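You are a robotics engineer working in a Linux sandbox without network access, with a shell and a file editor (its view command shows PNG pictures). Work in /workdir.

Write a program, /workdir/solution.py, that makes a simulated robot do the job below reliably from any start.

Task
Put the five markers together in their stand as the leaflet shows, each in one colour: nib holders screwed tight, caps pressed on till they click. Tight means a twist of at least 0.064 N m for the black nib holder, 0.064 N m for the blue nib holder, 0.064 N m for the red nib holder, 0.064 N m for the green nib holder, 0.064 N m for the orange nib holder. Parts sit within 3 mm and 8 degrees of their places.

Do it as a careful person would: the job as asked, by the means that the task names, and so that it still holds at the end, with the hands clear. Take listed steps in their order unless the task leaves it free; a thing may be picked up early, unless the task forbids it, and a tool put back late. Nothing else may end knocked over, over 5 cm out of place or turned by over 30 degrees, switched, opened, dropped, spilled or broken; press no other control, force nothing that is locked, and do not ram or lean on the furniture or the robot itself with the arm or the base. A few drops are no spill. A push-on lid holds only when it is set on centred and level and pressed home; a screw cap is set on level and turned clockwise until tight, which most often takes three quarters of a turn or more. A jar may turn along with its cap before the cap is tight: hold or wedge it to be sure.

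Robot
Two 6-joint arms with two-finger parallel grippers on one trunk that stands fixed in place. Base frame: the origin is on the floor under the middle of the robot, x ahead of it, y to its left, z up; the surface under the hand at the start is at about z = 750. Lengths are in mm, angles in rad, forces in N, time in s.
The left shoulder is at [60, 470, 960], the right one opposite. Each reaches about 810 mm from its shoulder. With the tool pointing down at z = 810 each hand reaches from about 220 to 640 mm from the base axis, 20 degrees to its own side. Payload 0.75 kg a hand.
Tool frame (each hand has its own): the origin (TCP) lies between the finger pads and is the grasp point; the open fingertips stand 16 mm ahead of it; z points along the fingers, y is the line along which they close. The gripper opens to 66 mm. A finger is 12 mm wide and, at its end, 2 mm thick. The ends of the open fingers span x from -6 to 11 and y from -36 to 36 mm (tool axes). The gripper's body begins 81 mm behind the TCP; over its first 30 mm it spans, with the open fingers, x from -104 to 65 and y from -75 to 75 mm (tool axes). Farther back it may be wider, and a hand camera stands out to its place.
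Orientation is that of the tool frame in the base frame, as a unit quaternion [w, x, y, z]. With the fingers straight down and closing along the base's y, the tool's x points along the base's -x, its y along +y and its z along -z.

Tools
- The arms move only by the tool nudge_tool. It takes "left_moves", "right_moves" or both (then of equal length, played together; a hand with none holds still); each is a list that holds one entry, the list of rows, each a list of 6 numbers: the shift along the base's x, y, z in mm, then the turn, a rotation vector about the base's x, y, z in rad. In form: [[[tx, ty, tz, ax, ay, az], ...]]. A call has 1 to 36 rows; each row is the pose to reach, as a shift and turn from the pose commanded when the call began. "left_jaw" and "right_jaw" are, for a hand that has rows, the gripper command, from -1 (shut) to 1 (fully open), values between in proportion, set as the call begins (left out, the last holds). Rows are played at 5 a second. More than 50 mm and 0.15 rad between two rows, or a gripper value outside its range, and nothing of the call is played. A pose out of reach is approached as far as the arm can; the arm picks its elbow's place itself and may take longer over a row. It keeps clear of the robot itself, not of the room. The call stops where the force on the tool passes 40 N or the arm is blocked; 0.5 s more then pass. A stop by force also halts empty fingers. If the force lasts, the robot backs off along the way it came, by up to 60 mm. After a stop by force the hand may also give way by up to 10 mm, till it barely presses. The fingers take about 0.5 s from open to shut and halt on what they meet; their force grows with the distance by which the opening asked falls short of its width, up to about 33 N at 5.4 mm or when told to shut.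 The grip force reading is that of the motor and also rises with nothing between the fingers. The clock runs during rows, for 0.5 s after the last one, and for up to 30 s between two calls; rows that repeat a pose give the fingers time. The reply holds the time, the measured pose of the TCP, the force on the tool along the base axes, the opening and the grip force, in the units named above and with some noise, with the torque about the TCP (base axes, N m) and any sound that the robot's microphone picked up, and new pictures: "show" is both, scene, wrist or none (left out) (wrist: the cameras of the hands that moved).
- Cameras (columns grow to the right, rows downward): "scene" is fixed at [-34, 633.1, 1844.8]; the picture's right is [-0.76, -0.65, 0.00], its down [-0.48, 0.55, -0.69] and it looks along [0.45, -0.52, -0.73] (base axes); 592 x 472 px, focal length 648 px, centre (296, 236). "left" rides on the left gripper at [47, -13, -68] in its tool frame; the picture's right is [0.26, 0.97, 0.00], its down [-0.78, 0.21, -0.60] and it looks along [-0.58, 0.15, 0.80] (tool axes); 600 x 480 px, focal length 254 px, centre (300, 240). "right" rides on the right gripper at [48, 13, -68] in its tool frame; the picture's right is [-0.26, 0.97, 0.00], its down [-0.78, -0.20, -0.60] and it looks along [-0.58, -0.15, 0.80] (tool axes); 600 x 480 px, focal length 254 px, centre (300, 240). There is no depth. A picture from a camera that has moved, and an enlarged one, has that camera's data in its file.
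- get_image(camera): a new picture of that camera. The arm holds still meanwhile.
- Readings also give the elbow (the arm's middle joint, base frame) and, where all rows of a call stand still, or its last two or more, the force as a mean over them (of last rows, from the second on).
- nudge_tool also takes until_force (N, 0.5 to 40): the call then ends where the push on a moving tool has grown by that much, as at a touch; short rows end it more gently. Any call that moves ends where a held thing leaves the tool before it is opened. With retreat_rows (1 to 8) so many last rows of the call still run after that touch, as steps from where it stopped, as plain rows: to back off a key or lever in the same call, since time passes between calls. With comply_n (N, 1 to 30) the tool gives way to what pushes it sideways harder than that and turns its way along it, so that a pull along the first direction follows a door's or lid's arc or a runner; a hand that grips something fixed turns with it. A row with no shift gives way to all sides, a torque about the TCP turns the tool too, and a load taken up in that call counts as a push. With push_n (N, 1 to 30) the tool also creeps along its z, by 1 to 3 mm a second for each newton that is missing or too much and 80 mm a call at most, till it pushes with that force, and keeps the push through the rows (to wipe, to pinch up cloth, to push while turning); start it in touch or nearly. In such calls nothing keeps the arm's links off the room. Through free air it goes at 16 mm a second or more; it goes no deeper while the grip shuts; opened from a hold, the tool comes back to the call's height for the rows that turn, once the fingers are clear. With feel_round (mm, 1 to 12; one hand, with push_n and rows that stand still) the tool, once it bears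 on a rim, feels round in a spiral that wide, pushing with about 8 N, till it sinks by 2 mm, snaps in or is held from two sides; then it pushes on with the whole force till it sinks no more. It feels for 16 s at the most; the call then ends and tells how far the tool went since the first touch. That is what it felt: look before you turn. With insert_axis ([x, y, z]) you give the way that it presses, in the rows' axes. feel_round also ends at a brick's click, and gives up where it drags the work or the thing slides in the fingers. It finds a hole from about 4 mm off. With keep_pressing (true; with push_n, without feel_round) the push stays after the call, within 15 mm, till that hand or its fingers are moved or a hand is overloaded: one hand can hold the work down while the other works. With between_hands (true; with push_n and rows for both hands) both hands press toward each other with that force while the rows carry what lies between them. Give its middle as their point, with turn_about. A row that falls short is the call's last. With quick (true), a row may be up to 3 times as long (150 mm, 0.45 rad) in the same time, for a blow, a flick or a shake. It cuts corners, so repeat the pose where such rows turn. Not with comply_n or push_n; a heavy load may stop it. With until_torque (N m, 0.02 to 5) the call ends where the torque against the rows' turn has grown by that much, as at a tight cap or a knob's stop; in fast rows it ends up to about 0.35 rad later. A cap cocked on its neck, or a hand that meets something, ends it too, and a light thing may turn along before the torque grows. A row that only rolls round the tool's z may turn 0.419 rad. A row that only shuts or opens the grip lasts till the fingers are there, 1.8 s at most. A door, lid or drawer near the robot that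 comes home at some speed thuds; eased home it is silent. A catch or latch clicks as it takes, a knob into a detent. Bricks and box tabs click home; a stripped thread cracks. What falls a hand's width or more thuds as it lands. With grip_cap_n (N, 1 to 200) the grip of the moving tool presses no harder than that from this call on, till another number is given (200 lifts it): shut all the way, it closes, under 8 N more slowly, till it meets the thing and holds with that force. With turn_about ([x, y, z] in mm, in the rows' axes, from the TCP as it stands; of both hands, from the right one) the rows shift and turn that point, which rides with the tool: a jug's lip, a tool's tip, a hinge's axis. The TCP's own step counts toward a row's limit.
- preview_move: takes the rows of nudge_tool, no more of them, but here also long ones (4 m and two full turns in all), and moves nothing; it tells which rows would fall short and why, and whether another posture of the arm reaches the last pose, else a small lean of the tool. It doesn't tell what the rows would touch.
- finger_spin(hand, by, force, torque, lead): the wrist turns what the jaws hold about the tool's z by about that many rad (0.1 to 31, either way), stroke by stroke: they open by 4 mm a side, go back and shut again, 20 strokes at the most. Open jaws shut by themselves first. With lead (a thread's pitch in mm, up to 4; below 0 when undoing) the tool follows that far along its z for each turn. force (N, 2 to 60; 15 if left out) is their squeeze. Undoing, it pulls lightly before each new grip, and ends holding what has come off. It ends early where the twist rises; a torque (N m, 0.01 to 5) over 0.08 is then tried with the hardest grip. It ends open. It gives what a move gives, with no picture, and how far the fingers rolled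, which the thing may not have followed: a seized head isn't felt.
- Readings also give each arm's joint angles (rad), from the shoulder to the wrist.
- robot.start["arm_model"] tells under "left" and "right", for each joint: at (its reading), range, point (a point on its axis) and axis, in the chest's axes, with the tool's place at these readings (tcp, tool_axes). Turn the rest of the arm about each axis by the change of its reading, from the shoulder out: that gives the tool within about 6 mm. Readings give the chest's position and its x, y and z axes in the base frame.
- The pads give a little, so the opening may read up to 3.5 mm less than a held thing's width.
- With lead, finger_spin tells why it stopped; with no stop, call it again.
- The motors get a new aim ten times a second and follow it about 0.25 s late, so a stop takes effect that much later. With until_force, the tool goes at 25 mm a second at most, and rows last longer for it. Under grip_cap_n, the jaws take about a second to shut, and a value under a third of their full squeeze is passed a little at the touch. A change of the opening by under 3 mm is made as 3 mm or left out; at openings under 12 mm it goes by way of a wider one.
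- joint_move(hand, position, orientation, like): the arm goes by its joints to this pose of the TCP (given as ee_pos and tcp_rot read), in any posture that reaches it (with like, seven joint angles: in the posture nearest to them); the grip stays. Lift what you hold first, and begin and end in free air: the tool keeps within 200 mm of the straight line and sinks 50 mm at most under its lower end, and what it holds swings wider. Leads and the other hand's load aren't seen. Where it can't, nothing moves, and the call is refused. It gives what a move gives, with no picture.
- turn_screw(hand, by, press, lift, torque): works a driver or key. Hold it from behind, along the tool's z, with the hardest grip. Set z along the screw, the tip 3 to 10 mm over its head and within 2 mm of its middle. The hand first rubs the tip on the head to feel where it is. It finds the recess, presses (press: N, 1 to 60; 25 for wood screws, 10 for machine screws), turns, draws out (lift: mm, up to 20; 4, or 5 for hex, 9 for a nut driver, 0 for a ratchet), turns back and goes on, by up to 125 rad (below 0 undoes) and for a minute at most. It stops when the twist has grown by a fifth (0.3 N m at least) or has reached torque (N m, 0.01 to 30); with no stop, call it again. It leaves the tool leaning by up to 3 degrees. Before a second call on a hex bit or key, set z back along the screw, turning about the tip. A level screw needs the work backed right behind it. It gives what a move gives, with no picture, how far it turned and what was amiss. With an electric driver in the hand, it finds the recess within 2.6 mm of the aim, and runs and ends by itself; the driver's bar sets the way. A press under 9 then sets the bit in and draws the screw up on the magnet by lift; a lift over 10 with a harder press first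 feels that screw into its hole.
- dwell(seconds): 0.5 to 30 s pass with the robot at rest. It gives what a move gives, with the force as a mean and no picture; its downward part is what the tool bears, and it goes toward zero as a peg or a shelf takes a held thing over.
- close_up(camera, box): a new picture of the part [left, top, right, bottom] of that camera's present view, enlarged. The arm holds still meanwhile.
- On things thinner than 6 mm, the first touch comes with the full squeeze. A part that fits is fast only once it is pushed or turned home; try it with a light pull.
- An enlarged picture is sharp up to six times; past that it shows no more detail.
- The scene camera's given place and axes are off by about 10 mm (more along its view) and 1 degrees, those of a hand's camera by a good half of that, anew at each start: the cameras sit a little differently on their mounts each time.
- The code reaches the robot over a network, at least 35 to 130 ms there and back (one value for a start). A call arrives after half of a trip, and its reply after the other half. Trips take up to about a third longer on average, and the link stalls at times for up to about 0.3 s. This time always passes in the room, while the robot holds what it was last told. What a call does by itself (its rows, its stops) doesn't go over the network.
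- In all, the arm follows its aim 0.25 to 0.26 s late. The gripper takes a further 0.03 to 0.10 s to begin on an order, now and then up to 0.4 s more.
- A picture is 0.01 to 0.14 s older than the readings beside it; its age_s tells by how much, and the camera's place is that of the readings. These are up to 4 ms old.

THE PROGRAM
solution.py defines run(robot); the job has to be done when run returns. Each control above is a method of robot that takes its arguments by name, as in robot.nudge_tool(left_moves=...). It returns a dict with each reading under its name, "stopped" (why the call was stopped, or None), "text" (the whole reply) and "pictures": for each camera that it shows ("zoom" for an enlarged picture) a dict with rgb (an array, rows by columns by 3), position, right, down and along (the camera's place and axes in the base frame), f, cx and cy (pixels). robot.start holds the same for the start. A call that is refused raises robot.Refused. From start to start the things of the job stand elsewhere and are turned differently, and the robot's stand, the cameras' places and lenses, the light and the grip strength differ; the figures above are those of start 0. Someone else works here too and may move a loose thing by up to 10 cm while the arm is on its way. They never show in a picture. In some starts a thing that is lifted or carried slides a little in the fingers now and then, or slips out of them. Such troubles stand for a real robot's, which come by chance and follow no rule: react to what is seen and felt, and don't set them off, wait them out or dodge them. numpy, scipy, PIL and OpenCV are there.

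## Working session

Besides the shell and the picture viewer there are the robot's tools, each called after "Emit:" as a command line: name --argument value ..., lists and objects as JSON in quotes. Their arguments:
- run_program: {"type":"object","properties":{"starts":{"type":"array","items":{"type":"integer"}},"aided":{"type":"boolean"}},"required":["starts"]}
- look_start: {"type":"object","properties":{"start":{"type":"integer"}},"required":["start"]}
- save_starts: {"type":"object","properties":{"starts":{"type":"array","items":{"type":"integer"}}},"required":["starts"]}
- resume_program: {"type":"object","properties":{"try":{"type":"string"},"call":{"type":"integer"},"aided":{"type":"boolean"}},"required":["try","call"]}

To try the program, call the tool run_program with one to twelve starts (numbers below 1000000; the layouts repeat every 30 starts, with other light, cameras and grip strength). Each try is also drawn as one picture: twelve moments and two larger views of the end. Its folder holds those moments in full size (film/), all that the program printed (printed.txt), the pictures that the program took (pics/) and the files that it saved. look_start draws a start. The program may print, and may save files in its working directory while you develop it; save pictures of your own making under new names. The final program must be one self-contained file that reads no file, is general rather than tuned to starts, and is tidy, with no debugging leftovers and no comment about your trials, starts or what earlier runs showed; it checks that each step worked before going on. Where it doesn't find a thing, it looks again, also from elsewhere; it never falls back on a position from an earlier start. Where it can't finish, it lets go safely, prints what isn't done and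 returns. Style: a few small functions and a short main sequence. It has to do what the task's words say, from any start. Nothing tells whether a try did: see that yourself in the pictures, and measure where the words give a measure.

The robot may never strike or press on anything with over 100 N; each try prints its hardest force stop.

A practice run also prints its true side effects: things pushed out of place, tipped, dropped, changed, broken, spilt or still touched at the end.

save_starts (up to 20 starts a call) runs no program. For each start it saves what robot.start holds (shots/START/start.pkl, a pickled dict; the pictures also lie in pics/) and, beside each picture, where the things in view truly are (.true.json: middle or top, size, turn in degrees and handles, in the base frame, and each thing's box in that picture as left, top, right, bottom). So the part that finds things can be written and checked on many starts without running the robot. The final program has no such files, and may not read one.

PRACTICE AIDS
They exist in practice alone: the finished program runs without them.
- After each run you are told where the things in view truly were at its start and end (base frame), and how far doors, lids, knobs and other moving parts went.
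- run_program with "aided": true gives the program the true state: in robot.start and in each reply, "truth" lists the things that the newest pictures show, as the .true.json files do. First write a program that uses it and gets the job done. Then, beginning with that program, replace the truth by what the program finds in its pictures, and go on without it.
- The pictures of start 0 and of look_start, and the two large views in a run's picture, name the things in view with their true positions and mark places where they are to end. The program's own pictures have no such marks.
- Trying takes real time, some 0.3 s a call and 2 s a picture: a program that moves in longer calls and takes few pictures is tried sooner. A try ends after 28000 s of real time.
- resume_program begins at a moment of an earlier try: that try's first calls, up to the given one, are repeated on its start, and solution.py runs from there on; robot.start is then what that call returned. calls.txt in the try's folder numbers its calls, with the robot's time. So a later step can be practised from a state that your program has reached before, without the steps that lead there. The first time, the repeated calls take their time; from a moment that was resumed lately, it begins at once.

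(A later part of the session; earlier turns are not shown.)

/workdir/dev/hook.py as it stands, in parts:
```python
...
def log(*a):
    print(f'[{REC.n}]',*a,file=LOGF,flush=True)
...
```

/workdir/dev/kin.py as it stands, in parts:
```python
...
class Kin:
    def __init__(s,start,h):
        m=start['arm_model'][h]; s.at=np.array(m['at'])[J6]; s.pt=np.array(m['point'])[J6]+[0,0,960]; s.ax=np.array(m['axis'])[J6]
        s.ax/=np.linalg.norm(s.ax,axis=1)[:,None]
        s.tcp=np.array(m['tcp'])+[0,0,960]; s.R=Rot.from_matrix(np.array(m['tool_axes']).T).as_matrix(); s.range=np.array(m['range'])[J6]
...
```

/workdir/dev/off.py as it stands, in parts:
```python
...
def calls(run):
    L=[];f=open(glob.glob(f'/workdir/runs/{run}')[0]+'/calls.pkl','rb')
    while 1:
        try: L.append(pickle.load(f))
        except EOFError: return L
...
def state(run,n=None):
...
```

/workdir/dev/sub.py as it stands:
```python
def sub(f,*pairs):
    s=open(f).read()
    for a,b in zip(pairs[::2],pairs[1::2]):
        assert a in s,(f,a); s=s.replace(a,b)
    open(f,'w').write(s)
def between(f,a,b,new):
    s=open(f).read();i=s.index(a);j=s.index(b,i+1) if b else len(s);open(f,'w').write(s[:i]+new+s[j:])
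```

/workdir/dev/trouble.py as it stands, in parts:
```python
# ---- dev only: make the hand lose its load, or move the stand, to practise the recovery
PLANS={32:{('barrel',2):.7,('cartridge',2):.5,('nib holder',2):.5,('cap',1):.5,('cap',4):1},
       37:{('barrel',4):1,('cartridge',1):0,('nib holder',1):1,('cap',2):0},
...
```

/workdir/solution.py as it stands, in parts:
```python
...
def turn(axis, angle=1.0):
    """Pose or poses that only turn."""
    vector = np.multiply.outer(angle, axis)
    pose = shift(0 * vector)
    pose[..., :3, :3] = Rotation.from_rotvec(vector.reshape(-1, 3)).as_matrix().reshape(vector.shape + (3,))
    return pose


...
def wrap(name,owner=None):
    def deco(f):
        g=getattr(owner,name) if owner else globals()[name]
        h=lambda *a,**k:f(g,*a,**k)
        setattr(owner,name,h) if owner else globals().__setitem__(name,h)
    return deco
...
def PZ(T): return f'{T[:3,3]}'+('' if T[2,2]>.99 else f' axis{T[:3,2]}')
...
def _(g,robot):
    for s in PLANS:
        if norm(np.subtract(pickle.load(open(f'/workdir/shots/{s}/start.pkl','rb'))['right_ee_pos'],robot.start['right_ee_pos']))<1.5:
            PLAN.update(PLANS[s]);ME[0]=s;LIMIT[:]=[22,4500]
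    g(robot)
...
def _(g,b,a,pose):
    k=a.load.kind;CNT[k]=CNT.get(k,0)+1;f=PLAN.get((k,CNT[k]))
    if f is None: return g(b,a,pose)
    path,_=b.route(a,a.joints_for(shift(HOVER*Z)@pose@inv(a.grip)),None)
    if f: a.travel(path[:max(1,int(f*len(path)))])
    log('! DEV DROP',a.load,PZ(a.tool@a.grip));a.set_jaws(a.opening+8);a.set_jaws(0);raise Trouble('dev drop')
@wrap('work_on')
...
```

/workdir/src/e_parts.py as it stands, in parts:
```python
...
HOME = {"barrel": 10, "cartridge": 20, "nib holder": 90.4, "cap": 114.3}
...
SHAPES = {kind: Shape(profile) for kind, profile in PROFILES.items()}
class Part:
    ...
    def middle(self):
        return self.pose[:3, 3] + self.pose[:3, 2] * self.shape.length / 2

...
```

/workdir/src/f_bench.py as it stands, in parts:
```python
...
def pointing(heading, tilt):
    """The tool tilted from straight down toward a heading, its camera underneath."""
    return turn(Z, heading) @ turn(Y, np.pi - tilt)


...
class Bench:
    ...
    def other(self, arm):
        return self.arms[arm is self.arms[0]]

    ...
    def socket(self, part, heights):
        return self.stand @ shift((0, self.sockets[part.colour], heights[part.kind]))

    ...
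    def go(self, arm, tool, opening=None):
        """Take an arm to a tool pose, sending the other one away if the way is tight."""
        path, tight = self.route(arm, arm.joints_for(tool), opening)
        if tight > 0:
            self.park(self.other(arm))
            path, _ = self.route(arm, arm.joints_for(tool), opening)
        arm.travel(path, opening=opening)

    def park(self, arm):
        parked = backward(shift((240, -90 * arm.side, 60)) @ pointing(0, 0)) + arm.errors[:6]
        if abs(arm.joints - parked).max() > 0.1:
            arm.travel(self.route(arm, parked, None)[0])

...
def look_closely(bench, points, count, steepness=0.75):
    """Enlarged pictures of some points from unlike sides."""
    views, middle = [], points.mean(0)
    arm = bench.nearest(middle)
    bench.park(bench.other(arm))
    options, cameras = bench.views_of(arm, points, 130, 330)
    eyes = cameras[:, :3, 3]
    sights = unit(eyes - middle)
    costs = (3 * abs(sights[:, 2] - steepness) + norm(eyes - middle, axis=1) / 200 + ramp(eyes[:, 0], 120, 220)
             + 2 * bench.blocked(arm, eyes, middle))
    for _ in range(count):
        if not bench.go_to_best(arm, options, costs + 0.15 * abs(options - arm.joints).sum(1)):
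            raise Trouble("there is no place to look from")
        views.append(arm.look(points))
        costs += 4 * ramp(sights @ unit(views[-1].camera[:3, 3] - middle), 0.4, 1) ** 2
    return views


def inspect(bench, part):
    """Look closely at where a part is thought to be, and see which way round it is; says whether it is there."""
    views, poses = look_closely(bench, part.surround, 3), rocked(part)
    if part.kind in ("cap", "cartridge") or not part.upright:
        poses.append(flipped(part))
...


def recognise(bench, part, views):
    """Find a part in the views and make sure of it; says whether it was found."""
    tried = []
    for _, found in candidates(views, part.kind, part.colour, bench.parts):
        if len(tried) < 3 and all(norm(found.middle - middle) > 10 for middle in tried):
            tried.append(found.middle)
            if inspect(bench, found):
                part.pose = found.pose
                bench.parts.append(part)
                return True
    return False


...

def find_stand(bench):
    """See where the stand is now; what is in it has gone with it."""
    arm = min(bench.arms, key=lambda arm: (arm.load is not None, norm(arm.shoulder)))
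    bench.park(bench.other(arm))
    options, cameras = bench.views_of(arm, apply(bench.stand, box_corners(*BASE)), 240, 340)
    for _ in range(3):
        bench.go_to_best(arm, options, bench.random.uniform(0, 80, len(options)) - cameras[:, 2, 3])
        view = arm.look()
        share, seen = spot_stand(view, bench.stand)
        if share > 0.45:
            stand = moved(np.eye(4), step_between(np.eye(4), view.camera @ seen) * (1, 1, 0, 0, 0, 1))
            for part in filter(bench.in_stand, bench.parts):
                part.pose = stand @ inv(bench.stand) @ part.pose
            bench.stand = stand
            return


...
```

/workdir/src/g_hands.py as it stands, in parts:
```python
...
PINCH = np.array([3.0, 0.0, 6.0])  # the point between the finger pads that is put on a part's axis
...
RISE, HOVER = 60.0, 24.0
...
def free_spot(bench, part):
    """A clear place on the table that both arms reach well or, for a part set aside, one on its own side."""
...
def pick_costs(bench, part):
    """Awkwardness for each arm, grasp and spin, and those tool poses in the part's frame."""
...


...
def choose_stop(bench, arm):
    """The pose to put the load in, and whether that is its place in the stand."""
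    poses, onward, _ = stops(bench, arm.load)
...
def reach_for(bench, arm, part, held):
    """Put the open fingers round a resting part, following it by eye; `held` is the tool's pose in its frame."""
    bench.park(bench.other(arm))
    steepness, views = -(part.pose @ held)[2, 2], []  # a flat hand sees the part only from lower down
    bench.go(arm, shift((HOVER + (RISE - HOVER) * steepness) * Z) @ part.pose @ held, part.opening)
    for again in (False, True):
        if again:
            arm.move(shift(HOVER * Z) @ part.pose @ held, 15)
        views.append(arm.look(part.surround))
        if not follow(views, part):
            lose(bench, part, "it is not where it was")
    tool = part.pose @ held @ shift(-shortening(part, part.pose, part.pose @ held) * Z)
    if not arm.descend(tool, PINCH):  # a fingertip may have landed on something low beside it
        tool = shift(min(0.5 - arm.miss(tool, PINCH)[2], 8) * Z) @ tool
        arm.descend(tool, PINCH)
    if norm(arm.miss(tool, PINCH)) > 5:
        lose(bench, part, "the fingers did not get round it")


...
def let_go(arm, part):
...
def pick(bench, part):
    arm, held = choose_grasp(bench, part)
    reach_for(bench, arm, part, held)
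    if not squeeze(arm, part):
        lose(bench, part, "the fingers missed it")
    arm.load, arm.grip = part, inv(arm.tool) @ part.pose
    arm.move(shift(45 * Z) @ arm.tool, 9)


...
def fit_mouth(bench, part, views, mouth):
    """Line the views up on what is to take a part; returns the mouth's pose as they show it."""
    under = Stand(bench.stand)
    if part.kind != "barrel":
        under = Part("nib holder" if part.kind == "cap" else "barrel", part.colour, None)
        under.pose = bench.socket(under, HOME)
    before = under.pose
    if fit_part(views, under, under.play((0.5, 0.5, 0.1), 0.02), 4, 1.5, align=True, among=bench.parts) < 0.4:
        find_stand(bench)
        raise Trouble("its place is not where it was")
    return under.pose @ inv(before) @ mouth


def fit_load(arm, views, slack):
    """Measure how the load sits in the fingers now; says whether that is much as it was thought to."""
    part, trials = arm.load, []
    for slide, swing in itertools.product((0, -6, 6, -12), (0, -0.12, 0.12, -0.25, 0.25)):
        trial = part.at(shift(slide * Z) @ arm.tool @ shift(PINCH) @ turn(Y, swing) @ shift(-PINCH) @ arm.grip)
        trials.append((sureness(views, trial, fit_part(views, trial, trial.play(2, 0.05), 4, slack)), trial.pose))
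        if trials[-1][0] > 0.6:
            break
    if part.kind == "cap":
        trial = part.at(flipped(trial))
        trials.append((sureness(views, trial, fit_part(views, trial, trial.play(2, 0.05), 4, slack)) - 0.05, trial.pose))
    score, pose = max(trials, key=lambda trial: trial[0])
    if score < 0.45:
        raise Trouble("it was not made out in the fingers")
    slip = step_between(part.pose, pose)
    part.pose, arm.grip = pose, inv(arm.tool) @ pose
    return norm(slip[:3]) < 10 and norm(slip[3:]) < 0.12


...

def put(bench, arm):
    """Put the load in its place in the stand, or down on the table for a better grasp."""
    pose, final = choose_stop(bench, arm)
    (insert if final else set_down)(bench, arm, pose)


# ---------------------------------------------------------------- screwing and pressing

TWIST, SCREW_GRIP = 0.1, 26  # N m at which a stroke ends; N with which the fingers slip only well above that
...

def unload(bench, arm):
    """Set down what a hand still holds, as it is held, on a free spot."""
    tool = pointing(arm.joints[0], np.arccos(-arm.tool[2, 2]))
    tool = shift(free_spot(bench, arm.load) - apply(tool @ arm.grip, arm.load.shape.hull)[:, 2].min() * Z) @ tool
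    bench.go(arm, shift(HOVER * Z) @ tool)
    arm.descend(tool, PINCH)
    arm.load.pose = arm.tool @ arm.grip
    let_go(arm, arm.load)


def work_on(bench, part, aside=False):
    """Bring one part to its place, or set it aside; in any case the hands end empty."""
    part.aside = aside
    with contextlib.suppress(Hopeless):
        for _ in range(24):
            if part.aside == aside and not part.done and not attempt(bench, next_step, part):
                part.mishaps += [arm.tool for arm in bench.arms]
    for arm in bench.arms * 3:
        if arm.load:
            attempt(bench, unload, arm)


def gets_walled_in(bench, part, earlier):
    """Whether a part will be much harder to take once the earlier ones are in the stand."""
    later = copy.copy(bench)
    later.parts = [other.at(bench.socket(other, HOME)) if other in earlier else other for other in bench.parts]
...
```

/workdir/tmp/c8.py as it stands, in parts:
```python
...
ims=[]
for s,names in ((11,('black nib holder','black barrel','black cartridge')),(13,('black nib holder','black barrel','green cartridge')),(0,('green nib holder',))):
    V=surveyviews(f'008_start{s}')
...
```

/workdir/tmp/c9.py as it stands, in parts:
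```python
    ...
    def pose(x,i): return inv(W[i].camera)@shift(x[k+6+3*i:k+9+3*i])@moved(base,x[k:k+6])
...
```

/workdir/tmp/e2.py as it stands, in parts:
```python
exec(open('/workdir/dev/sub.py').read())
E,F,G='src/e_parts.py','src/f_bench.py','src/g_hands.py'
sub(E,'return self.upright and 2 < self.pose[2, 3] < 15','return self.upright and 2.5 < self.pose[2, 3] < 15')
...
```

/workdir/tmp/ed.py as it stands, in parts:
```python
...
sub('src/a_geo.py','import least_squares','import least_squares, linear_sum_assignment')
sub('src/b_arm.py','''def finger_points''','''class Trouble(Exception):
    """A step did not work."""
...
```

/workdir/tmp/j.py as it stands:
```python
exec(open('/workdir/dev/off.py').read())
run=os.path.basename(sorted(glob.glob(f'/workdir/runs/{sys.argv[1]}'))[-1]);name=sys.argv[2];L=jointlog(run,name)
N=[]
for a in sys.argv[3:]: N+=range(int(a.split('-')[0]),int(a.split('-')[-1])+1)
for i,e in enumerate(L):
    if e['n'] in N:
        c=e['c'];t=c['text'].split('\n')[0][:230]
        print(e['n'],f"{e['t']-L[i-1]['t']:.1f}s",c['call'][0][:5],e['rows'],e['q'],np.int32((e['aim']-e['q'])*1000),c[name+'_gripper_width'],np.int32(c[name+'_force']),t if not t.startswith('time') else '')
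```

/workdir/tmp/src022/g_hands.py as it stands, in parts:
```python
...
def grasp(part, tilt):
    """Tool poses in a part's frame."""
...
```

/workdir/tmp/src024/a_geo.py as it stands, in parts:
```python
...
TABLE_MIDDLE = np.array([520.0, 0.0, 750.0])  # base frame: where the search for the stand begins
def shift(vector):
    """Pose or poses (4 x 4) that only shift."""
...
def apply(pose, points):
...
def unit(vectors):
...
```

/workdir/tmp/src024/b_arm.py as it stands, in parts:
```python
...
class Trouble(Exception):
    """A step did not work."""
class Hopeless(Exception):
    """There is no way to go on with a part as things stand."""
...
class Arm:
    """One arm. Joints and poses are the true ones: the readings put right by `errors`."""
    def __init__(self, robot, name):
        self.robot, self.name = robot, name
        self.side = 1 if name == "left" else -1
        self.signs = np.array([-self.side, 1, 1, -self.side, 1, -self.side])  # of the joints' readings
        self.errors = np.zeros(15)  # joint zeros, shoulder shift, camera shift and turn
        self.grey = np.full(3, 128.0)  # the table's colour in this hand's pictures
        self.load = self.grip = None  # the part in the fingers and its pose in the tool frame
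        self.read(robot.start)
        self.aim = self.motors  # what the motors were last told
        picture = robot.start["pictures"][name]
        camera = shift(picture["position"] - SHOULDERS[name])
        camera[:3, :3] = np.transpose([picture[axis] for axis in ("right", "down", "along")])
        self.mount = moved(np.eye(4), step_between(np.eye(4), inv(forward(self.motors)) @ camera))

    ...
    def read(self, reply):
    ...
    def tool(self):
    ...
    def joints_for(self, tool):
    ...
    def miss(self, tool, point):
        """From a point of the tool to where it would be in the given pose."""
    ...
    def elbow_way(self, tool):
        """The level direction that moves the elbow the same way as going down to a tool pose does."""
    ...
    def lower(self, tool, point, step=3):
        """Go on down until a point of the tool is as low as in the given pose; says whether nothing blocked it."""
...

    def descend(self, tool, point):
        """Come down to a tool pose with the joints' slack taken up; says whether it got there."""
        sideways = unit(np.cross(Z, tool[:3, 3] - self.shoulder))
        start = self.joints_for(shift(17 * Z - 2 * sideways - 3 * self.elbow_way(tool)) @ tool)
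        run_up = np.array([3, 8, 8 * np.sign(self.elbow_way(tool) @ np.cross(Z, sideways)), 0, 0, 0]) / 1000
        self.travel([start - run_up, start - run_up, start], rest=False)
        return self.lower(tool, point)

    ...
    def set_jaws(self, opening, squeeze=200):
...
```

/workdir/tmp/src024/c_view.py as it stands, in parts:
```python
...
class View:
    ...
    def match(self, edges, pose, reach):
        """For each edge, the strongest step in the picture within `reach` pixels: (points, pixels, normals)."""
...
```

```bash
cd /workdir && ./lg 026_start16 | awk -F'[][]' '$2>=955 && $2<=1000 || $2>=1435 && $2<=1480' | cut -c1-140; python tmp/j.py 026_start16 right 1440-1456; ./sv 026_start16 3 400 1435-1470
```

```text
[955] #191 fit_mouth 0.73 like 0.77 [0.3 -0.1 -0. -0. -0.2 0.1] [0.6 0.1 0. ] [-1.6 0.5 0.6]
[955] #192 fit_load 0.81 like 0.73 [-0.6 -2.2 -0.3 -0.9 0.3 0. ]
[961] lower 5 [-0.6 0.4 -0.6] [-0.3 0.8 0.1] 
[962] lower 1 [-0.2 0.6 0.5] [-0.3 0.8 0. ] 
[964] lower 2 [-0.8 0.4 0.5] [-0.3 0.6 0.2] 
[967] stroke right tilt 25 deg 127.5 cost 0.9
[971] #193 sighting 0.89 like 0.72 [-1.2 0.2 1.8 0.5 -0.4 0. ]
[971] #194 sighting 0.92 like 0.72 [0.8 -1.8 1.8 0.4 -0.4 0. ]
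[971] #195 sighting 0.91 like 0.72 [0. -0.1 0.2 0.1 0. 0. ]
[974] #196 sighting 0.92 like 0.79 [0. -0.1 0.1 0.1 0. 0. ]
[974] #197 sighting 0.90 like 0.79 [0. -1. 0. 0. 0. 0.]
[974] #198 sighting 0.90 like 0.72 [-0. 0. -0.1 0. 0. 0. ]
[979] lower 4 [-0.3 -0.4 -0.8] [-0.3 0.6 0.1] 
[981] turn [-0.6 -1. 2.1] [-1.3 1.1 1.3] -127 20.8 20.8 
[983] ! TROUBLE the hand did not get back round it
[986] stroke right tilt 30 deg 112.5 cost 1.0
[989] #199 sighting 0.88 like 0.68 [0.8 -0.2 1.2 0.5 -0.7 0. ]
[989] #200 sighting 0.86 like 0.68 [-0.2 -1.3 1.2 0.5 -0.7 0. ]
[989] #201 sighting 0.87 like 0.68 [-0. -0. 0.1 0.1 0. 0. ]
[992] #202 sighting 0.88 like 0.75 [-0.1 -0. 0. -0. 0. -0. ]
[992] #203 sighting 0.89 like 0.75 [-0.1 -1. 0. -0. 0. -0. ]
[992] #204 sighting 0.89 like 0.69 [-0.1 -0. -0. -0.1 0. -0. ]
[998] lower 5 [0.2 -0.7 -0.4] [0.1 0.2 0.3] 
[1000] turn [-0.4 -0.2 1.1] [-1.9 1.9 0.6] -113 22.1 22.1 
[1435] #293 height_over_place 0.82 like 0.61 [0. -0.2 -0. -0.1 -0. -0.3] [-0.4 0.7 0.8] [0.3 0.4 0.6]
[1435] #294 height_over_place 0.87 like 0.42 [-0. -0. -0.2 0. 0. -0. ]
[1435] #295 height_over_place 0.45 like 0.36 [-0. -0. 0. -0.1 -0. 0. ]
[1435] #296 height_over_place 0.45 like 0.32 [-0. -0. -0.4 0.1 0.1 -0. ]
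[1435] gap black cap -0.17
[1435] == orange cap t 2646 wall 2996 cpu 89
[1435] grasp right tilt 30 at 28.0 q [0.2 1. 1.2 0.7 0.9 -1.6] cost [0.7] [57.5 -187.4 -0.2]
[1439] #297 sighting 1.00 like 0.79 [-0.5 -0.5 -0. -0. 0.1 -0. ]
[1439] #298 sighting 1.00 like 0.79 [-0.5 -0.5 -0. -0. 0.1 -0. ]
[1439] #299 sighting 1.00 like 0.79 [-0. -0. 0. 0. 0. 0.]
[1442] #300 sighting 0.97 like 0.89 [-0.1 -0.1 -0.1 0. 0. 0. ]
[1442] #301 sighting 0.97 like 0.89 [-0.1 -0.1 -0.1 0. 0. 0. ]
[1442] #302 sighting 0.92 like 0.83 [-0.1 -0.1 -0.1 0. 0. 0. ]
[1448] lower 5 [8. 0.8 22.6] [1.5 -1.5 -1.7] ! BLOCKED [6.1 -1.3 20.7]
[1454] lower 5 [-0.9 -0.6 -0.8] [-0.1 0.4 -0.3] 
[1456] stop RELAY [-187.2 100.1 0. ] q [0.9 0.9 1.3 0.7 0.8 -1.5] cost [0.6] open 19.6
[1462] #303 fit_load 0.97 like 0.73 [-0.6 1.4 2.5 -0.1 0.9 0. ]
[1462] #304 fit_load 0.64 like 0.85 [0. 0.8 -0.4 -2.9 -0.1 0. ]
[1468] lower 5 [-2.2 -1.9 0.2] [-0.9 0.7 -0.2] 
[1471] grasp right tilt 30 at 28.0 q [0.9 0.9 1.3 0.7 0.8 -1.5] cost [0.7] [-187.2 100.1 0. ]
[1475] #305 sighting 0.94 like 0.83 [-2. -1.1 -1.4 0.1 -0.4 0. ]
[1475] #306 sighting 0.94 like 0.83 [0. 0.9 -1.4 0.1 -0.4 -0. ]
[1475] #307 sighting 0.95 like 0.83 [-0. -0. -0. -0. -0. -0.]
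[1478] #308 sighting 0.95 like 0.91 [-0.1 0. 0. -0. -0. -0. ]
[1478] #309 sighting 0.95 like 0.91 [-0.1 0. 0. -0. -0. -0. ]
[1478] #310 sighting 0.98 like 0.83 [-0.1 0. 0. 0. 0. 0. ]
1440 1.8s nudge 5 [ 0.17  0.95  1.18  0.63  0.94 -1.63] [ -9  -6  -5  17   3 -13] 34.9 [-4  0 -2] 
1441 1.1s dwell 0 [ 0.17  0.95  1.17  0.63  0.94 -1.63] [ -9  -6  -5  18   3 -13] 34.9 [-4  0 -2] 
1443 1.6s nudge 3 [ 0.16  0.96  1.15  0.64  0.93 -1.62] [ -3  12  11  12   4 -21] 34.9 [8 0 7] 
1444 0.8s nudge 1 [ 0.16  0.96  1.16  0.65  0.93 -1.62] [ -1  15  13   6  -1 -26] 35.2 [ 9  0 10] 
1445 0.9s nudge 1 [ 0.16  0.96  1.16  0.66  0.92 -1.63] [ -1  20  16   6  -3 -30] 35.2 [ 8 -1 12] 
1446 0.8s nudge 1 [ 0.16  0.96  1.17  0.66  0.92 -1.63] [  0  24  17   4  -2 -31] 35.4 [ 8  0 15] 
1447 0.8s nudge 1 [ 0.16  0.95  1.18  0.67  0.91 -1.64] [  0  30  14   0  -1 -31] 35.4 [ 6  0 18] 
1448 0.9s nudge 1 [ 0.16  0.95  1.18  0.68  0.9  -1.65] [  0  34  18   0  -3 -34] 35.4 [ 6 -1 20] 
1449 1.4s nudge 4 [ 0.16  0.95  1.16  0.63  0.94 -1.62] [-3  7  0 14 11 -6] 34.9 [2 0 4] 
1450 0.8s nudge 1 [ 0.16  0.95  1.17  0.63  0.93 -1.62] [ -6  10  -6  14  11 -11] 34.9 [1 0 3] 
1451 0.8s nudge 1 [ 0.16  0.96  1.18  0.64  0.92 -1.63] [ -6  11  -6  14  11 -11] 34.9 [2 0 3] 
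1452 0.9s nudge 1 [ 0.16  0.96  1.18  0.64  0.92 -1.64] [ -5  11  -7  14  13 -10] 34.9 [3 0 4] 
1453 0.8s nudge 1 [ 0.16  0.97  1.18  0.64  0.91 -1.64] [ -5   7  -5  14   9 -12] 34.9 [-2 -1  4] 
1454 0.8s nudge 1 [ 0.16  0.98  1.18  0.65  0.91 -1.64] [ -4   6  -6  15   8 -13] 34.9 [-6  0  4] 
1455 1.2s nudge 3 [ 0.17  0.98  1.17  0.64  0.92 -1.64] [ -9  -7   5  22  -4 -19] 19.6 [-3 -1  0] 
1456 2.2s nudge 8 [ 0.16  0.9   1.15  0.6   1.   -1.57] [ -8 -14   4  16   0 -13] 19.6 [-2  0 -2] 
```

View /workdir/tmp/m.png

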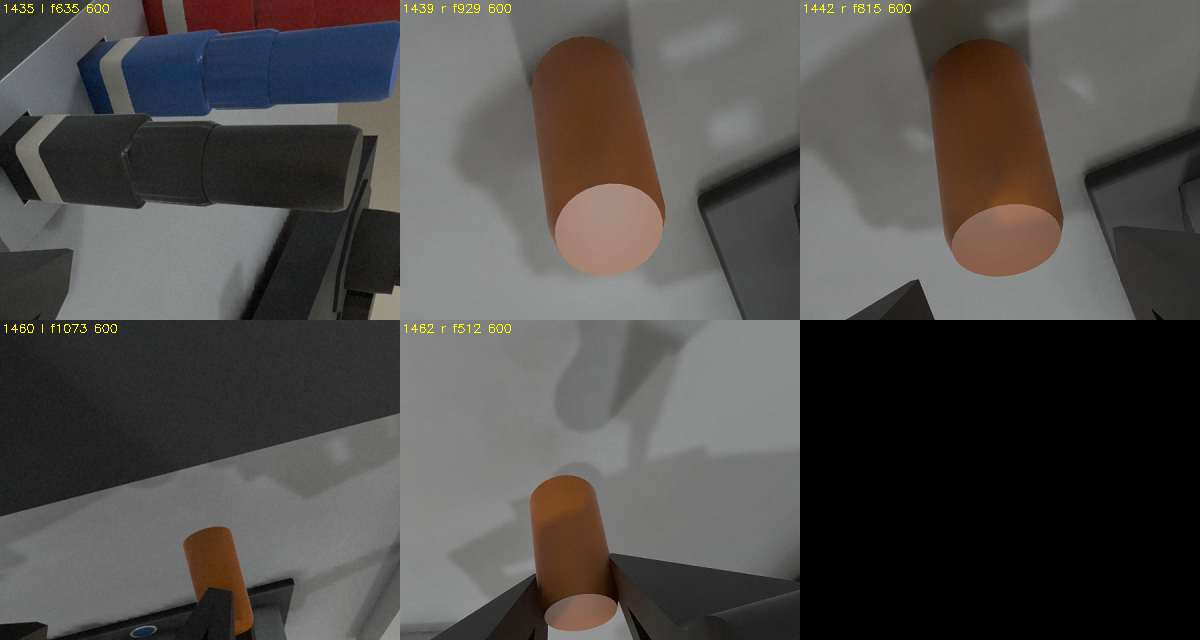

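```bash
cd /workdir && cat > tmp/v3.py <<'E'
exec(open('/workdir/dev/off.py').read())
import re,collections
R=collections.defaultdict(list)
for d in sorted(glob.glob('runs/02[46]_*')):
    C={c['n']:c for c in calls(os.path.basename(d))};last=None;kind=None
    for l in open(d+'/log.txt'):
        if ' grasp ' in l or ' stroke ' in l: last='grasp';arm=l.split()[2]
        elif ' stop ' in l: last='put' if 'final' in l else 'relay'
        elif '==' in l: kind=l.split()[3]
        m=re.match(r'\[(\d+)\]\s+lower (\d+) \[([^\]]*)\]',l)
        if m and last:
            n,k=int(m[1]),int(m[2]);e=np.array(m[3].split(),float)
            def T(c):
                P=shift(c[arm+'_ee_pos']);P[:3,:3]=Rotation.from_quat(np.roll(c[arm+'_tcp_rot'],-1)).as_matrix();return P
            A,B=T(C[n-k]),T(C[n]);s=e+apply(A,PINCH)[0]-apply(B,PINCH)[0]
            a=Arm.__new__(Arm);a.name=arm;a.errors=np.zeros(15);tool=shift(-TABLE_MIDDLE)@B
            sw=unit(np.cross(Z,tool[:3,3]-a.shoulder));ew=a.elbow_way(tool)
            R[last].append((s@sw,s@ew,s[2],s@unit(B[:3,1]*(1,1,0)),e@sw,e@ew,e[2]))
            if last=='put': R['put '+kind].append(R[last][-1])
            last=None
for k,a in R.items():
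    a=np.array(a);print(k,len(a));print(np.percentile(a,(0,2,16,50,84,98,100),axis=0).T.round(1)[:None if ' ' not in k else 0],np.percentile(norm(a[:,4:6],axis=1),(50,90,98,100)))
E
python tmp/v3.py
```

```text
grasp 536
[[-6.1 -4.6 -3.3 -2.2 -0.9  0.3  1.5]
 [-8.  -5.  -3.9 -2.9 -1.7  0.1  6. ]
 [10.5 13.1 15.4 16.4 17.6 19.8 22.8]
 [-8.4 -5.2 -4.  -2.3  1.9  3.9  5.2]
 [-1.9 -0.7 -0.2  0.2  0.7  1.2  2. ]
 [-8.  -1.1 -0.4  0.2  0.9  2.3  7.8]
 [-3.9 -1.9 -1.1 -0.1  0.7  1.4 22.6]] [0.64 1.38 3.03 8.25]
relay 80
[[ -4.2  -4.2  -3.   -1.6  -0.1   0.5   0.7]
 [-11.4  -5.   -3.5  -1.7  -0.4   3.6   4.3]
 [ 12.   12.3  13.6  15.3  16.4  17.2  26.9]
 [ -5.3  -4.8  -2.6   0.4   2.    4.3   5.7]
 [ -1.8  -1.3  -0.3   0.2   0.7   1.7   2.4]
 [-11.4  -1.2  -0.3   0.4   1.1   3.    3.3]
 [ -2.1  -1.9  -1.1   0.    0.5   0.8  26.5]] [ 0.78  2.08  3.31 11.54]
put 353
[[-6.3 -5.2 -3.8 -2.  -0.6  1.1  1.9]
 [-4.3 -3.6 -2.6 -1.5 -0.2  1.1  2.4]
 [ 4.3  8.8 11.7 14.  15.8 17.6 18.6]
 [-6.4 -5.3 -3.6 -1.5  0.1  1.8  2.9]
 [-1.5 -1.  -0.4  0.1  0.8  1.5  2.6]
 [-1.5 -1.1 -0.4  0.2  0.9  1.8  3. ]
 [-3.2 -2.4 -1.2 -0.2  0.6  0.9  1. ]] [0.7  1.47 2.25 3.11]
put barrel 94
[] [0.85 1.76 2.7  3.11]
put cartridge 91
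[] [0.85 1.56 2.37 2.77]
put nib 87
[] [0.64 1.28 1.52 1.83]
put cap 81
[] [0.62 1.07 1.54 1.65]
```

```bash
cd /workdir && ./lg 026_start19 | awk -F'[][]' '$2>=755 && $2<=795' | cut -c1-140; python tmp/j.py 026_start19 right 764-775; ./lg 026_start45 | awk -F'[][]' '$2>=945 && $2<=962' | cut -c1-140;  python tmp/j.py 026_start45 right 952-962; ./lg 026_start43 | awk -F'[][]' '$2>=412 && $2<=470' | cut -c1-140; ./lg 026_start32 | awk -F'[][]' '$2>=455 && $2<=490' | cut -c1-140
```

```text
[755] lower 6 [0.7 0.5 -0.4] [0.2 -0. -0. ] 
[757] stop final [0. 58. 96.] q [0.8 1.1 0.8 0.2 0.5 -0.3] cost [2.] open 21.4
[763] #172 fit_mouth 0.74 like 0.78 [0.4 -0.1 -0. -0.1 -0.3 0.5] [0.1 -0.7 1.2] [-1.2 1. 0.7]
[763] #173 fit_load 0.82 like 0.70 [0.9 -0.8 1.6 0.1 -0. 0. ]
[769] lower 5 [0.9 0.3 0.5] [-0.1 0.4 -0.4] 
[770] lower 1 [-0.5 -0.8 -0.1] [-0.2 0.6 -0.5] 
[773] lower 3 [2.6 2.2 8.8] [0.3 -1.3 0.4] ! BLOCKED [3.6 4.1 10.9]
[773] ! TROUBLE it did not go in
[777] stop final [0. 58. 96.] q [1. 1.1 0.7 -0.6 0.7 0.9] cost [2.4] open 21.1
[783] #174 fit_mouth 0.71 like 0.63 [0.1 0.3 -0. 0.4 -0.1 0.6] [-0.4 -0.4 1. ] [-0.1 0. 0.7]
[783] #175 fit_load 0.76 like 0.70 [-0.9 0.1 -0.1 -0.2 1.3 -0. ]
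[786] lower 2 [1.3 -0.8 0.4] [-0.8 0.3 0.1] 
[789] lower 3 [-0.2 0.3 0.5] [-0.4 0.1 0.1] 
[792] lower 3 [0.1 0.7 0.5] [-0.4 -0.1 0.1] 
[795] stroke left tilt 30 deg 90.0 cost 0.9
764 1.7s nudge 3 [ 0.83  1.05  0.75  0.16  0.55 -0.21] [  9   7 -12 -45   2  42] 21.4 [2 2 3] 
765 0.8s nudge 1 [ 0.83  1.05  0.76  0.16  0.55 -0.21] [  9   7 -13 -45  -1  43] 21.4 [3 3 4] 
766 0.8s nudge 1 [ 0.84  1.05  0.77  0.16  0.54 -0.21] [ 10   7 -14 -46   0  44] 21.4 [2 1 4] 
767 0.7s nudge 1 [ 0.84  1.05  0.78  0.16  0.53 -0.21] [  9   8 -16 -46   0  41] 21.4 [0 0 4] 
768 0.8s nudge 1 [ 0.84  1.06  0.78  0.16  0.52 -0.21] [  9   8 -14 -45  -2  40] 21.4 [ 0 -1  3] 
769 0.8s nudge 1 [ 0.84  1.06  0.79  0.16  0.51 -0.21] [  9   8 -13 -44   1  39] 21.1 [2 1 3] 
770 0.8s nudge 1 [ 0.84  1.06  0.8   0.17  0.5  -0.21] [  9  10 -21 -46   3  39] 21.1 [2 2 3] 
771 0.7s nudge 1 [ 0.84  1.06  0.8   0.17  0.49 -0.22] [  9  17 -23 -47   5  47] 21.1 [-1 -1  5] 
772 0.8s nudge 1 [ 0.84  1.06  0.8   0.17  0.48 -0.23] [  9  20 -18 -45   6  56] 21.1 [-3 -2  7] 
773 0.8s nudge 1 [ 0.84  1.06  0.81  0.17  0.47 -0.25] [  9  21 -10 -49   9  67] 21.1 [ 3  4 10] 
774 1.1s dwell 0 [ 0.84  1.06  0.81  0.17  0.47 -0.25] [  9  21 -10 -49   9  69] 21.1 [ 3  3 10] 
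775 1.0s dwell 0 [ 0.84  1.06  0.81  0.17  0.46 -0.25] [  9  21 -11 -49  10  70] 21.1 [ 3  3 10] 
[945] stop final [-0.3 57.6 96. ] q [0.8 1.1 0.8 0.3 0.5 -0.5] cost [1.9] open 21.3
[951] #188 fit_mouth 0.69 like 0.80 [0.3 0.1 -0. -0.1 -0.1 -2.8] [-0.6 -1.5 0.5] [-1.3 -0.2 1. ]
[951] #189 fit_load 0.88 like 0.71 [-0.8 -1. 0.9 -0.4 0.1 -0. ]
[956] lower 4 [-1. 0. 0.5] [-0.7 0.4 0. ] 
[958] lower 2 [-0.7 0.7 -0.7] [-0.6 0.4 0.1] 
[961] lower 3 [2.7 2.8 8.6] [0.1 -1.6 0.7] ! BLOCKED [10.2 10.4 11.2]
[961] ! TROUBLE it did not go in
952 1.5s nudge 3 [ 0.85  1.05  0.75  0.15  0.53 -0.24] [ 5  1 13 -4  0  7] 21.3 [1 0 2] 
953 0.8s nudge 1 [ 0.86  1.06  0.76  0.15  0.53 -0.24] [ 5 -2 19  0 -8  4] 21.3 [1 0 4] 
954 0.7s nudge 1 [ 0.86  1.06  0.76  0.15  0.53 -0.24] [  5  -5  25   1 -10   2] 21.3 [1 1 4] 
955 0.8s nudge 1 [ 0.86  1.06  0.78  0.15  0.51 -0.24] [ 5 -5 18  0 -7  4] 21.3 [3 3 4] 
956 0.8s nudge 1 [ 0.86  1.06  0.78  0.16  0.51 -0.26] [ 5 -2 15 -9 -7 16] 21.3 [0 0 4] 
957 0.8s nudge 1 [ 0.86  1.07  0.78  0.16  0.5  -0.26] [ 4 -2 16 -7 -7 15] 21.3 [0 0 3] 
958 0.8s nudge 1 [ 0.86  1.07  0.78  0.17  0.5  -0.26] [ 4 -3 17 -9 -7 17] 21.3 [-1 -2  3] 
959 0.8s nudge 1 [ 0.86  1.08  0.78  0.17  0.49 -0.27] [ 3  0 21 -5 -5 19] 21.3 [-1 -2  7] 
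960 0.8s nudge 1 [ 0.86  1.08  0.78  0.18  0.47 -0.28] [ 2  2 27 -5 -2 22] 21.3 [5 6 8] 
961 1.0s nudge 2 [ 0.86  1.07  0.8   0.18  0.45 -0.3 ] [ 2  5 31 -2  1 31] 21.3 [10 10 11] 
962 1.1s dwell 0 [ 0.86  1.07  0.8   0.18  0.45 -0.3 ] [ 2  5 30 -4  1 31] 21.3 [ 8 10 10] 
[412] #92 height_over_place 0.71 [-0. -0. 0. -0. 0. 0.1] [0.8 -0.1 -0.3] [0.5 -0.4 -0.6]
[412] #93 height_over_place 0.66 like 0.78 [0.4 -0. -0.4 0. -0.1 -0.3]
[412] #94 height_over_place 0.38 like 0.35 [0.4 -0. -0.2 0. -0.1 -0.3]
[412] #95 height_over_place 0.32 like 0.21 [0.3 -0.1 0.4 -0. 0.1 -0.2]
[412] gap orange barrel -0.38
[412] == red cartridge t 788 wall 844 cpu 83
[412] grasp left tilt 35 at 80.0 q [-0.2 1. 0.9 -0.7 1.1 1.5] cost [0.8] [97.6 259.1 2.8]
[416] #96 sighting 0.90 like 0.51 [1.3 -0.2 -0.4 -0.1 -0.8 0. ]
[416] #97 sighting 0.90 like 0.52 [1.2 -1.1 -0.5 -0. -0.8 0. ]
[416] #98 sighting 0.86 like 0.51 [-0.2 0.5 -0. 0.4 0.1 -0. ]
[419] #99 sighting 0.78 like 0.54 [-0.1 -0.5 -0.1 -0.2 -0. -0. ]
[419] #100 sighting 0.71 like 0.76 [-1.4 2.7 0.8 -4. -1.3 0. ]
[419] #101 sighting 0.89 like 0.70 [-0.5 1.3 -0.5 1.2 0.3 0. ]
[425] lower 5 [-0.3 0.2 0.2] [-0. -0.2 -0.3] 
[427] stop final [0. 0. 38.] q [-0.7 1. 0.9 -0.3 0.7 0.5] cost [0.6] open 10.2
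[433] #102 fit_mouth 0.68 like 0.78 [0.4 0.3 -0. 0.2 -0.2 -0.2] [-1.2 0.5 1.3] [-1.1 -1.6 1.5]
[433] #103 fit_load 0.54 like 0.52 [-2.2 3.5 1.1 2.1 0.8 0. ]
[433] #104 fit_load 0.42 like 0.32 [-1.4 4.1 0.1 3.3 1.1 0.2]
[433] #105 fit_load 0.86 like 0.87 [0.2 -2. 0.4 -1.3 -0.6 -0. ]
[433] ! slid True [-4.8 6.7 0.7 4.6 2.9 0.2]
[440] lower 6 [1.8 1.3 -0.4] [0.3 0.1 0.1] 
[445] lower 5 [4.5 -0.7 2.8] [-0.8 -1.3 0.4] ! BLOCKED [10.7 -7.9 11.2]
[445] ! TROUBLE it did not go in
[449] stop final [0. 0. 38.] q [-0.9 1. 0.9 0.6 0.7 -1. ] cost [0.8] open 10.2
[455] #106 fit_mouth 0.74 like 0.74 [0.3 0.3 -0. 0.2 -0.1 0.2] [-1.1 0.1 1.4] [-0.6 -1.6 1.9]
[455] #107 fit_load 0.83 like 0.73 [-1.4 2. 0.3 1. 0.7 -0. ]
[460] lower 4 [0.9 -0.3 0.8] [0.3 0.1 0.3] 
[462] lower 2 [-0.6 0.6 -2. ] [0.3 0.2 0.2] 
[469] lower 7 [-1.1 0.3 -1.8] [0.5 0.2 0.1] 
[455] #92 height_over_place 0.83 [-0. -0. 0. -0. 0. -0.1] [0.8 -0.5 -0.2] [1. -0.1 -0.2]
[455] #93 height_over_place 0.64 like 0.83 [0.2 -0.4 -0.7 -0.5 -0.2 0. ]
[455] #94 height_over_place 0.32 like 0.28 [0.3 -0.3 0.1 -0.4 -0.3 -0.1]
[455] #95 height_over_place 0.26 like 0.22 [0.2 -0.3 -0.1 -0.4 -0.2 -0. ]
[455] gap orange barrel -0.68
[455] == red cartridge t 876 wall 916 cpu 88
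[455] grasp left tilt 35 at 80.0 q [-0.2 1.1 0.9 -0.7 1.1 1.5] cost [0.8] [98. 260. 3.9]
[459] #96 sighting 0.97 like 0.60 [1.2 0.4 0.3 0.2 -0.5 0. ]
[459] #97 sighting 0.95 like 0.60 [0.2 0.4 0.3 0.2 -0.5 0. ]
[459] #98 sighting 0.97 like 0.60 [0. -0. 0. -0. -0. -0.]
[462] #99 sighting 0.87 like 0.70 [0.1 -0.4 0. -0.3 -0.1 -0. ]
[462] #100 sighting 0.87 like 0.70 [0.1 -0.4 0. -0.3 -0.1 -0. ]
[462] #101 sighting 0.97 like 0.69 [0.3 -1.5 -0.1 -0.9 -0.3 -0. ]
[469] lower 6 [0.3 0.6 -0.6] [-0.2 0.1 0.3] 
[471] stop final [0. 0. 38.] q [-0.8 1. 0.9 0. 0.6 -0. ] cost [0.5] open 10.2
[477] #102 fit_mouth 0.64 like 0.76 [0.5 0.1 -0. 0. -0.3 -0.3] [-0.4 -0.2 1. ] [-1.8 -0.5 0.8]
[477] #103 fit_load 0.80 like 0.85 [0.1 0.3 1.6 -0.1 -0. -0. ]
[482] lower 4 [0.3 -0. 0.8] [0.7 0.6 0.4] 
[487] lower 5 [4.1 -3.4 3.3] [-0.9 -1. 0.4] ! BLOCKED [12.9 -13.1 10.2]
[487] ! TROUBLE it did not go in
```

```bash
cd /workdir && cat > tmp/v4.py <<'E'
exec(open('/workdir/dev/off.py').read())
b=state('026_start32',875);p=[q for q in b.all if str(q)=='black nib holder'][0];p.mishaps=[]
print(p.pose[:3,3],[(str(q),q.middle.round()) for q in b.parts if norm(q.middle-p.middle)<140])
c,g=pick_costs(b,p);print(c.min((1,2)))
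# map of upright nib / cap cost with a full stand of a given stage
for kind,stage in (('nib holder',3),('cap',4)):
  b=state('026_start18');K=list(SHAPES)
  b.parts=[q for q in b.all if K.index(q.kind)<stage]
  for q in b.parts: q.pose=b.socket(q,HOME)
  print(kind)
  for x in (60,80,100,125,150):
    row=[]
    for y in range(0,181,20):
        p=Part(kind,'red',shift((x,y,0)));row.append(pick_costs(b,p)[0].min())
    print(x,np.round(row,1))
print(pickle.load(open('shots/32/start.pkl','rb'))['arm_model']['left'])
E
python tmp/v4.py
```

```text
[71.11 46.09 -1.01] [('black barrel', array([  0., 116.,  54.])), ('blue barrel', array([121.,  31.,  10.])), ('red barrel', array([-0.,  0., 54.])), ('green barrel', array([  0., -58.,  54.])), ('black cartridge', array([  0., 116.,  65.])), ('red cartridge', array([ 6., 34., 41.])), ('green cartridge', array([  0., -58.,  65.])), ('black nib holder', array([71., 46., 26.]))]
[inf inf]
nib holder
60 [inf inf inf inf 2.9 2.  1.5 1.2 0.9 0.8]
80 [inf inf inf inf 2.4 1.5 1.1 0.8 0.7 0.8]
100 [ inf  inf  inf 11.9  2.5  1.7  1.1  0.9  0.7  0.8]
125 [inf 6.2 3.  2.  1.6 1.6 1.2 0.9 0.7 0.8]
150 [inf 4.6 2.5 1.9 1.7 1.4 1.1 1.  1.  0.9]
cap
60 [inf inf inf inf 2.6 1.9 1.4 1.1 0.9 0.7]
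80 [inf inf inf inf 2.4 1.5 1.1 0.8 0.7 0.8]
100 [inf inf inf inf 2.4 1.7 1.2 0.9 0.7 0.8]
125 [inf 6.1 3.  2.  1.6 1.6 1.2 0.9 0.7 0.8]
150 [inf 7.4 2.4 1.8 1.6 1.3 1.1 1.  0.9 0.9]
{'at': [0.71192, 0.13683, 0.0, 1.4652, 0.00209, 1.55561, 0.70791], 'range': [[-3.05433, 3.05433], [-1.81514, 1.22173], [0.0, 0.0], [0.03491, 3.10669], [-3.05433, 3.05433], [-1.8326, 2.19911], [-3.05433, 3.05433]], 'point': [[60.0, 470.0, -48.1], [60.0, 470.0, 0.0], [60.0, 470.0, 0.0], [135.6, 404.7, 289.1], [287.0, 274.1, 282.8], [362.6, 208.8, 279.7], [361.2, 209.8, 175.0]], 'axis': [[0.0, 0.0, -1.0], [0.6533, 0.7571, 0.0], [0.0, 0.0, 0.0], [0.6533, 0.7571, 0.0], [-0.7567, 0.653, 0.0312], [0.6533, 0.7571, -0.0021], [0.0135, -0.0089, 0.9999]], 'slides': [False, False, False, False, False, False, False], 'tcp': [360.0, 210.6, 80.0], 'tool_axes': [[-0.9999, 0.0031, 0.0127], [0.0032, 1.0, 0.0088], [-0.0127, 0.0089, -0.9999]]}
```

```bash
cd /workdir && python tmp/j.py 026_start16 right 977-986; python - <<'E'
exec(open('/workdir/dev/off.py').read())
import re
A=[]
for d in sorted(glob.glob('runs/02[46]_*')):
    for l in open(d+'/log.txt'):
        m=re.match(r'\[(\d+)\]\s+turn \[([^\]]*)\] \[([^\]]*)\] (\S+) (\S+) (\S+)( TWIST (\S+))?',l)
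        if m: A.append([*np.array(m[2].split(),float),*np.array(m[3].split(),float),float(m[4]),float(m[5]),float(m[8] or 'nan')])
A=np.array(A);print(len(A))
for name,v in (('start xy',norm(A[:,:2],axis=1)),('start z',A[:,2]),('end xy',norm(A[:,3:5],axis=1)),('end z',A[:,5]),('open',A[:,7]),('twist',A[:,8]),('twist deg',A[~np.isnan(A[:,8]),6])): print(name,np.nanpercentile(v,(0,1,10,50,90,99,100)))
E
```

```text
977 0.8s nudge 1 [ 0.44  0.99  0.82  0.46  1.37 -1.7 ] [  6 -22  68 -12 -49  -9] 37.6 [2 1 4] 
978 0.9s nudge 1 [ 0.44  0.99  0.83  0.46  1.36 -1.7 ] [  8 -24  67 -12 -46  -9] 37.6 [4 0 4] 
979 0.8s nudge 1 [ 0.44  0.99  0.83  0.46  1.35 -1.71] [  7 -23  62 -13 -44  -7] 37.6 [3 2 4] 
980 1.2s nudge 3 [ 0.44  0.99  0.84  0.46  1.35 -1.71] [  2 -35  71 -18 -46 -11] 20.8 [15  7  4] 
981 4.9s nudge 19 [ 0.73  0.83  1.14 -0.43  0.98  1.11] [-10 -10  49  13 -26   3] 20.8 [-1  0  4] 
982 1.2s nudge 3 [ 0.73  0.84  1.12 -0.43  1.02  1.11] [ -4 -15  34  10 -34   2] 36.8 [-11 -11   1] 
983 4.6s nudge 20 [ 0.44  1.    0.86  0.46  1.33 -1.71] [  3 -37  55 -14 -42  -4] 36.8 [-3 -1 -2] 
984 1.1s dwell 0 [ 0.44  1.    0.86  0.46  1.33 -1.71] [  3 -37  55 -14 -42  -4] 36.8 [-2 -1  0] 
985 1.1s dwell 0 [ 0.44  1.    0.86  0.46  1.33 -1.71] [  3 -37  56 -14 -42  -4] 36.8 [-2  0 -1] 
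986 1.8s nudge 6 [ 0.44  0.96  0.78  0.45  1.44 -1.66] [  3 -46  62 -14 -38  -6] 36.8 [17  8  0] 
1167
start xy [0.   0.14 0.36 0.91 1.8  3.57 5.2 ]
start z [-5.4  -2.93 -1.3   0.6   3.    4.93  7.2 ]
end xy [ 0.1   0.45  1.14  2.24  3.22  5.63 15.36]
end z [-5.   -3.1  -1.5   0.1   2.4   4.47  6.4 ]
open [20.4  20.6  20.7  21.6  22.2  22.33 22.6 ]
twist [-0.23 -0.19 -0.14 -0.08 -0.01  0.05  0.07]
twist deg [-147.  -123.6  -74.2  -20.    -5.    -3.    -3. ]
```

```bash
cd /workdir && cat > tmp/e3.py <<'E'
exec(open('/workdir/dev/sub.py').read())
B,E,F,G='src/b_arm.py','src/e_parts.py','src/f_bench.py','src/g_hands.py'
sub(B,'''    def descend(self, tool, point):
        """Come down to a tool pose with the joints' slack taken up; says whether it got there."""
        sideways = unit(np.cross(Z, tool[:3, 3] - self.shoulder))
        start = self.joints_for(shift(17 * Z - 2 * sideways - 3 * self.elbow_way(tool)) @ tool)
''','''    def descend(self, tool, point, slant=1):
        """Come down to a tool pose, on a slant that keeps the joints' slack taken up; says whether it got there."""
        sideways = unit(np.cross(Z, tool[:3, 3] - self.shoulder))
        start = self.joints_for(shift(17 * Z - slant * (2 * sideways + 3 * self.elbow_way(tool))) @ tool)
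''','''        self.read(robot.start)
''','''        self.tries = 0  # at putting that part somewhere
        self.read(robot.start)
''')
sub(G,'''    if not arm.descend(tool, PINCH):  # a fingertip may have landed on something low beside it
        tool = shift(min(0.5 - arm.miss(tool, PINCH)[2], 8) * Z) @ tool
        arm.descend(tool, PINCH)
''','''    if not arm.descend(tool, PINCH, 0.2):
        short = -arm.miss(tool, PINCH)[2]
        if short < 8:  # a fingertip is on something low beside it
            tool = shift((short + 0.5) * Z) @ tool
            arm.descend(tool, PINCH, 0.2)
''','    arm.load, arm.grip = part, inv(arm.tool) @ part.pose\n','    arm.load, arm.grip, arm.tries = part, inv(arm.tool) @ part.pose, 0\n',
'itertools.product((0, -6, 6, -12),','itertools.product((0, -6, 6, -12, -18),')
between(G,'def unload(','def work_on(','')
between(G,'def put(','# ---------------------------------------------------------------- screwing','''def unload(bench, arm):
    """Set the load down on a free spot, leaning just as it does now."""
    part, spot = arm.load, free_spot(bench, arm.load)
    outward = np.angle(complex(*(spot - arm.shoulder)[:2])) - np.angle(complex(*arm.tool[:2, 2]))
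    pose = turn(Z, outward) @ arm.tool @ arm.grip
    part.pose = shift(spot - min(apply(pose, part.shape.hull), key=lambda point: point[2])) @ pose
    bench.park(bench.other(arm))
    bench.go(arm, shift(RISE * Z) @ part.pose @ inv(arm.grip))
    arm.lower(part.pose @ inv(arm.grip), PINCH, 5)
    let_go(arm, part)


def put(bench, arm):
    """Put the load in its place in the stand, or down on the table for a better grasp."""
    arm.tries += 1
    if arm.tries > 4:
        unload(bench, arm)
        return
    if arm.tries > 1:
        find_stand(bench)
    pose, final = choose_stop(bench, arm)
    (insert if final else set_down)(bench, arm, pose)


''')
sub(G,'''        find_stand(bench)
        raise Trouble("its place is not where it was")''','''        raise Trouble("its place is not where it was")''')
sub(F,'raise Trouble("there is no place to look from")','raise Hopeless("there is no place to look from")',
'''            if inspect(bench, found):
                part.pose = found.pose
                bench.parts.append(part)
                return True
''','''            with contextlib.suppress(Hopeless):
                if inspect(bench, found):
                    part.pose = found.pose
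                    bench.parts.append(part)
                    return True
''')
E
python tmp/e3.py && cat > dev/trouble.py <<'E'
# ---- dev only: make the hand lose its load over free table, to practise the recovery
PLANS={32:{('barrel',2):.7,('cartridge',2):.5,('nib holder',2):.9,('cap',1):.9},
       37:{('barrel',4):-.4,('cartridge',1):-.4,('nib holder',1):'u',('cap',2):1.2},
       45:{('cartridge',3):.6,('nib holder',3):1.2,('barrel',1):'u',('barrel',5):.6,('cap',3):'u'}}
PLAN={};CNT={};ME=[None]
@wrap('run')
def _(g,robot):
    for s in PLANS:
        if norm(np.subtract(pickle.load(open(f'/workdir/shots/{s}/start.pkl','rb'))['right_ee_pos'],robot.start['right_ee_pos']))<1.5:
            PLAN.update(PLANS[s]);ME[0]=s;LIMIT[:]=[18,4300]
    g(robot)
@wrap('put')
def _(g,b,a):
    k=a.load.kind;CNT[k]=CNT.get(k,0)+1;f=PLAN.get((k,CNT[k]))
    if f=='u': a.tries=9;log('! DEV UNLOAD')
    if f is None or f=='u': return g(b,a)
    s=free_spot(b,a.load);d=s-a.shoulder
    b.go(a,shift(s+120*Z)@pointing(np.arctan2(d[1],d[0]),np.clip(np.arccos(-a.tool[2,2])+f,.1,1.3))@turn(Z,.5))
    log('! DEV DROP',a.load,PZ(a.tool@a.grip));a.set_jaws(a.opening+8);a.set_jaws(0);raise Trouble('dev drop')
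E
./build.sh dev/trouble.py && python -c "import ast;ast.parse(open('/workdir/solution.py').read())"
```

```text
(no output)
```

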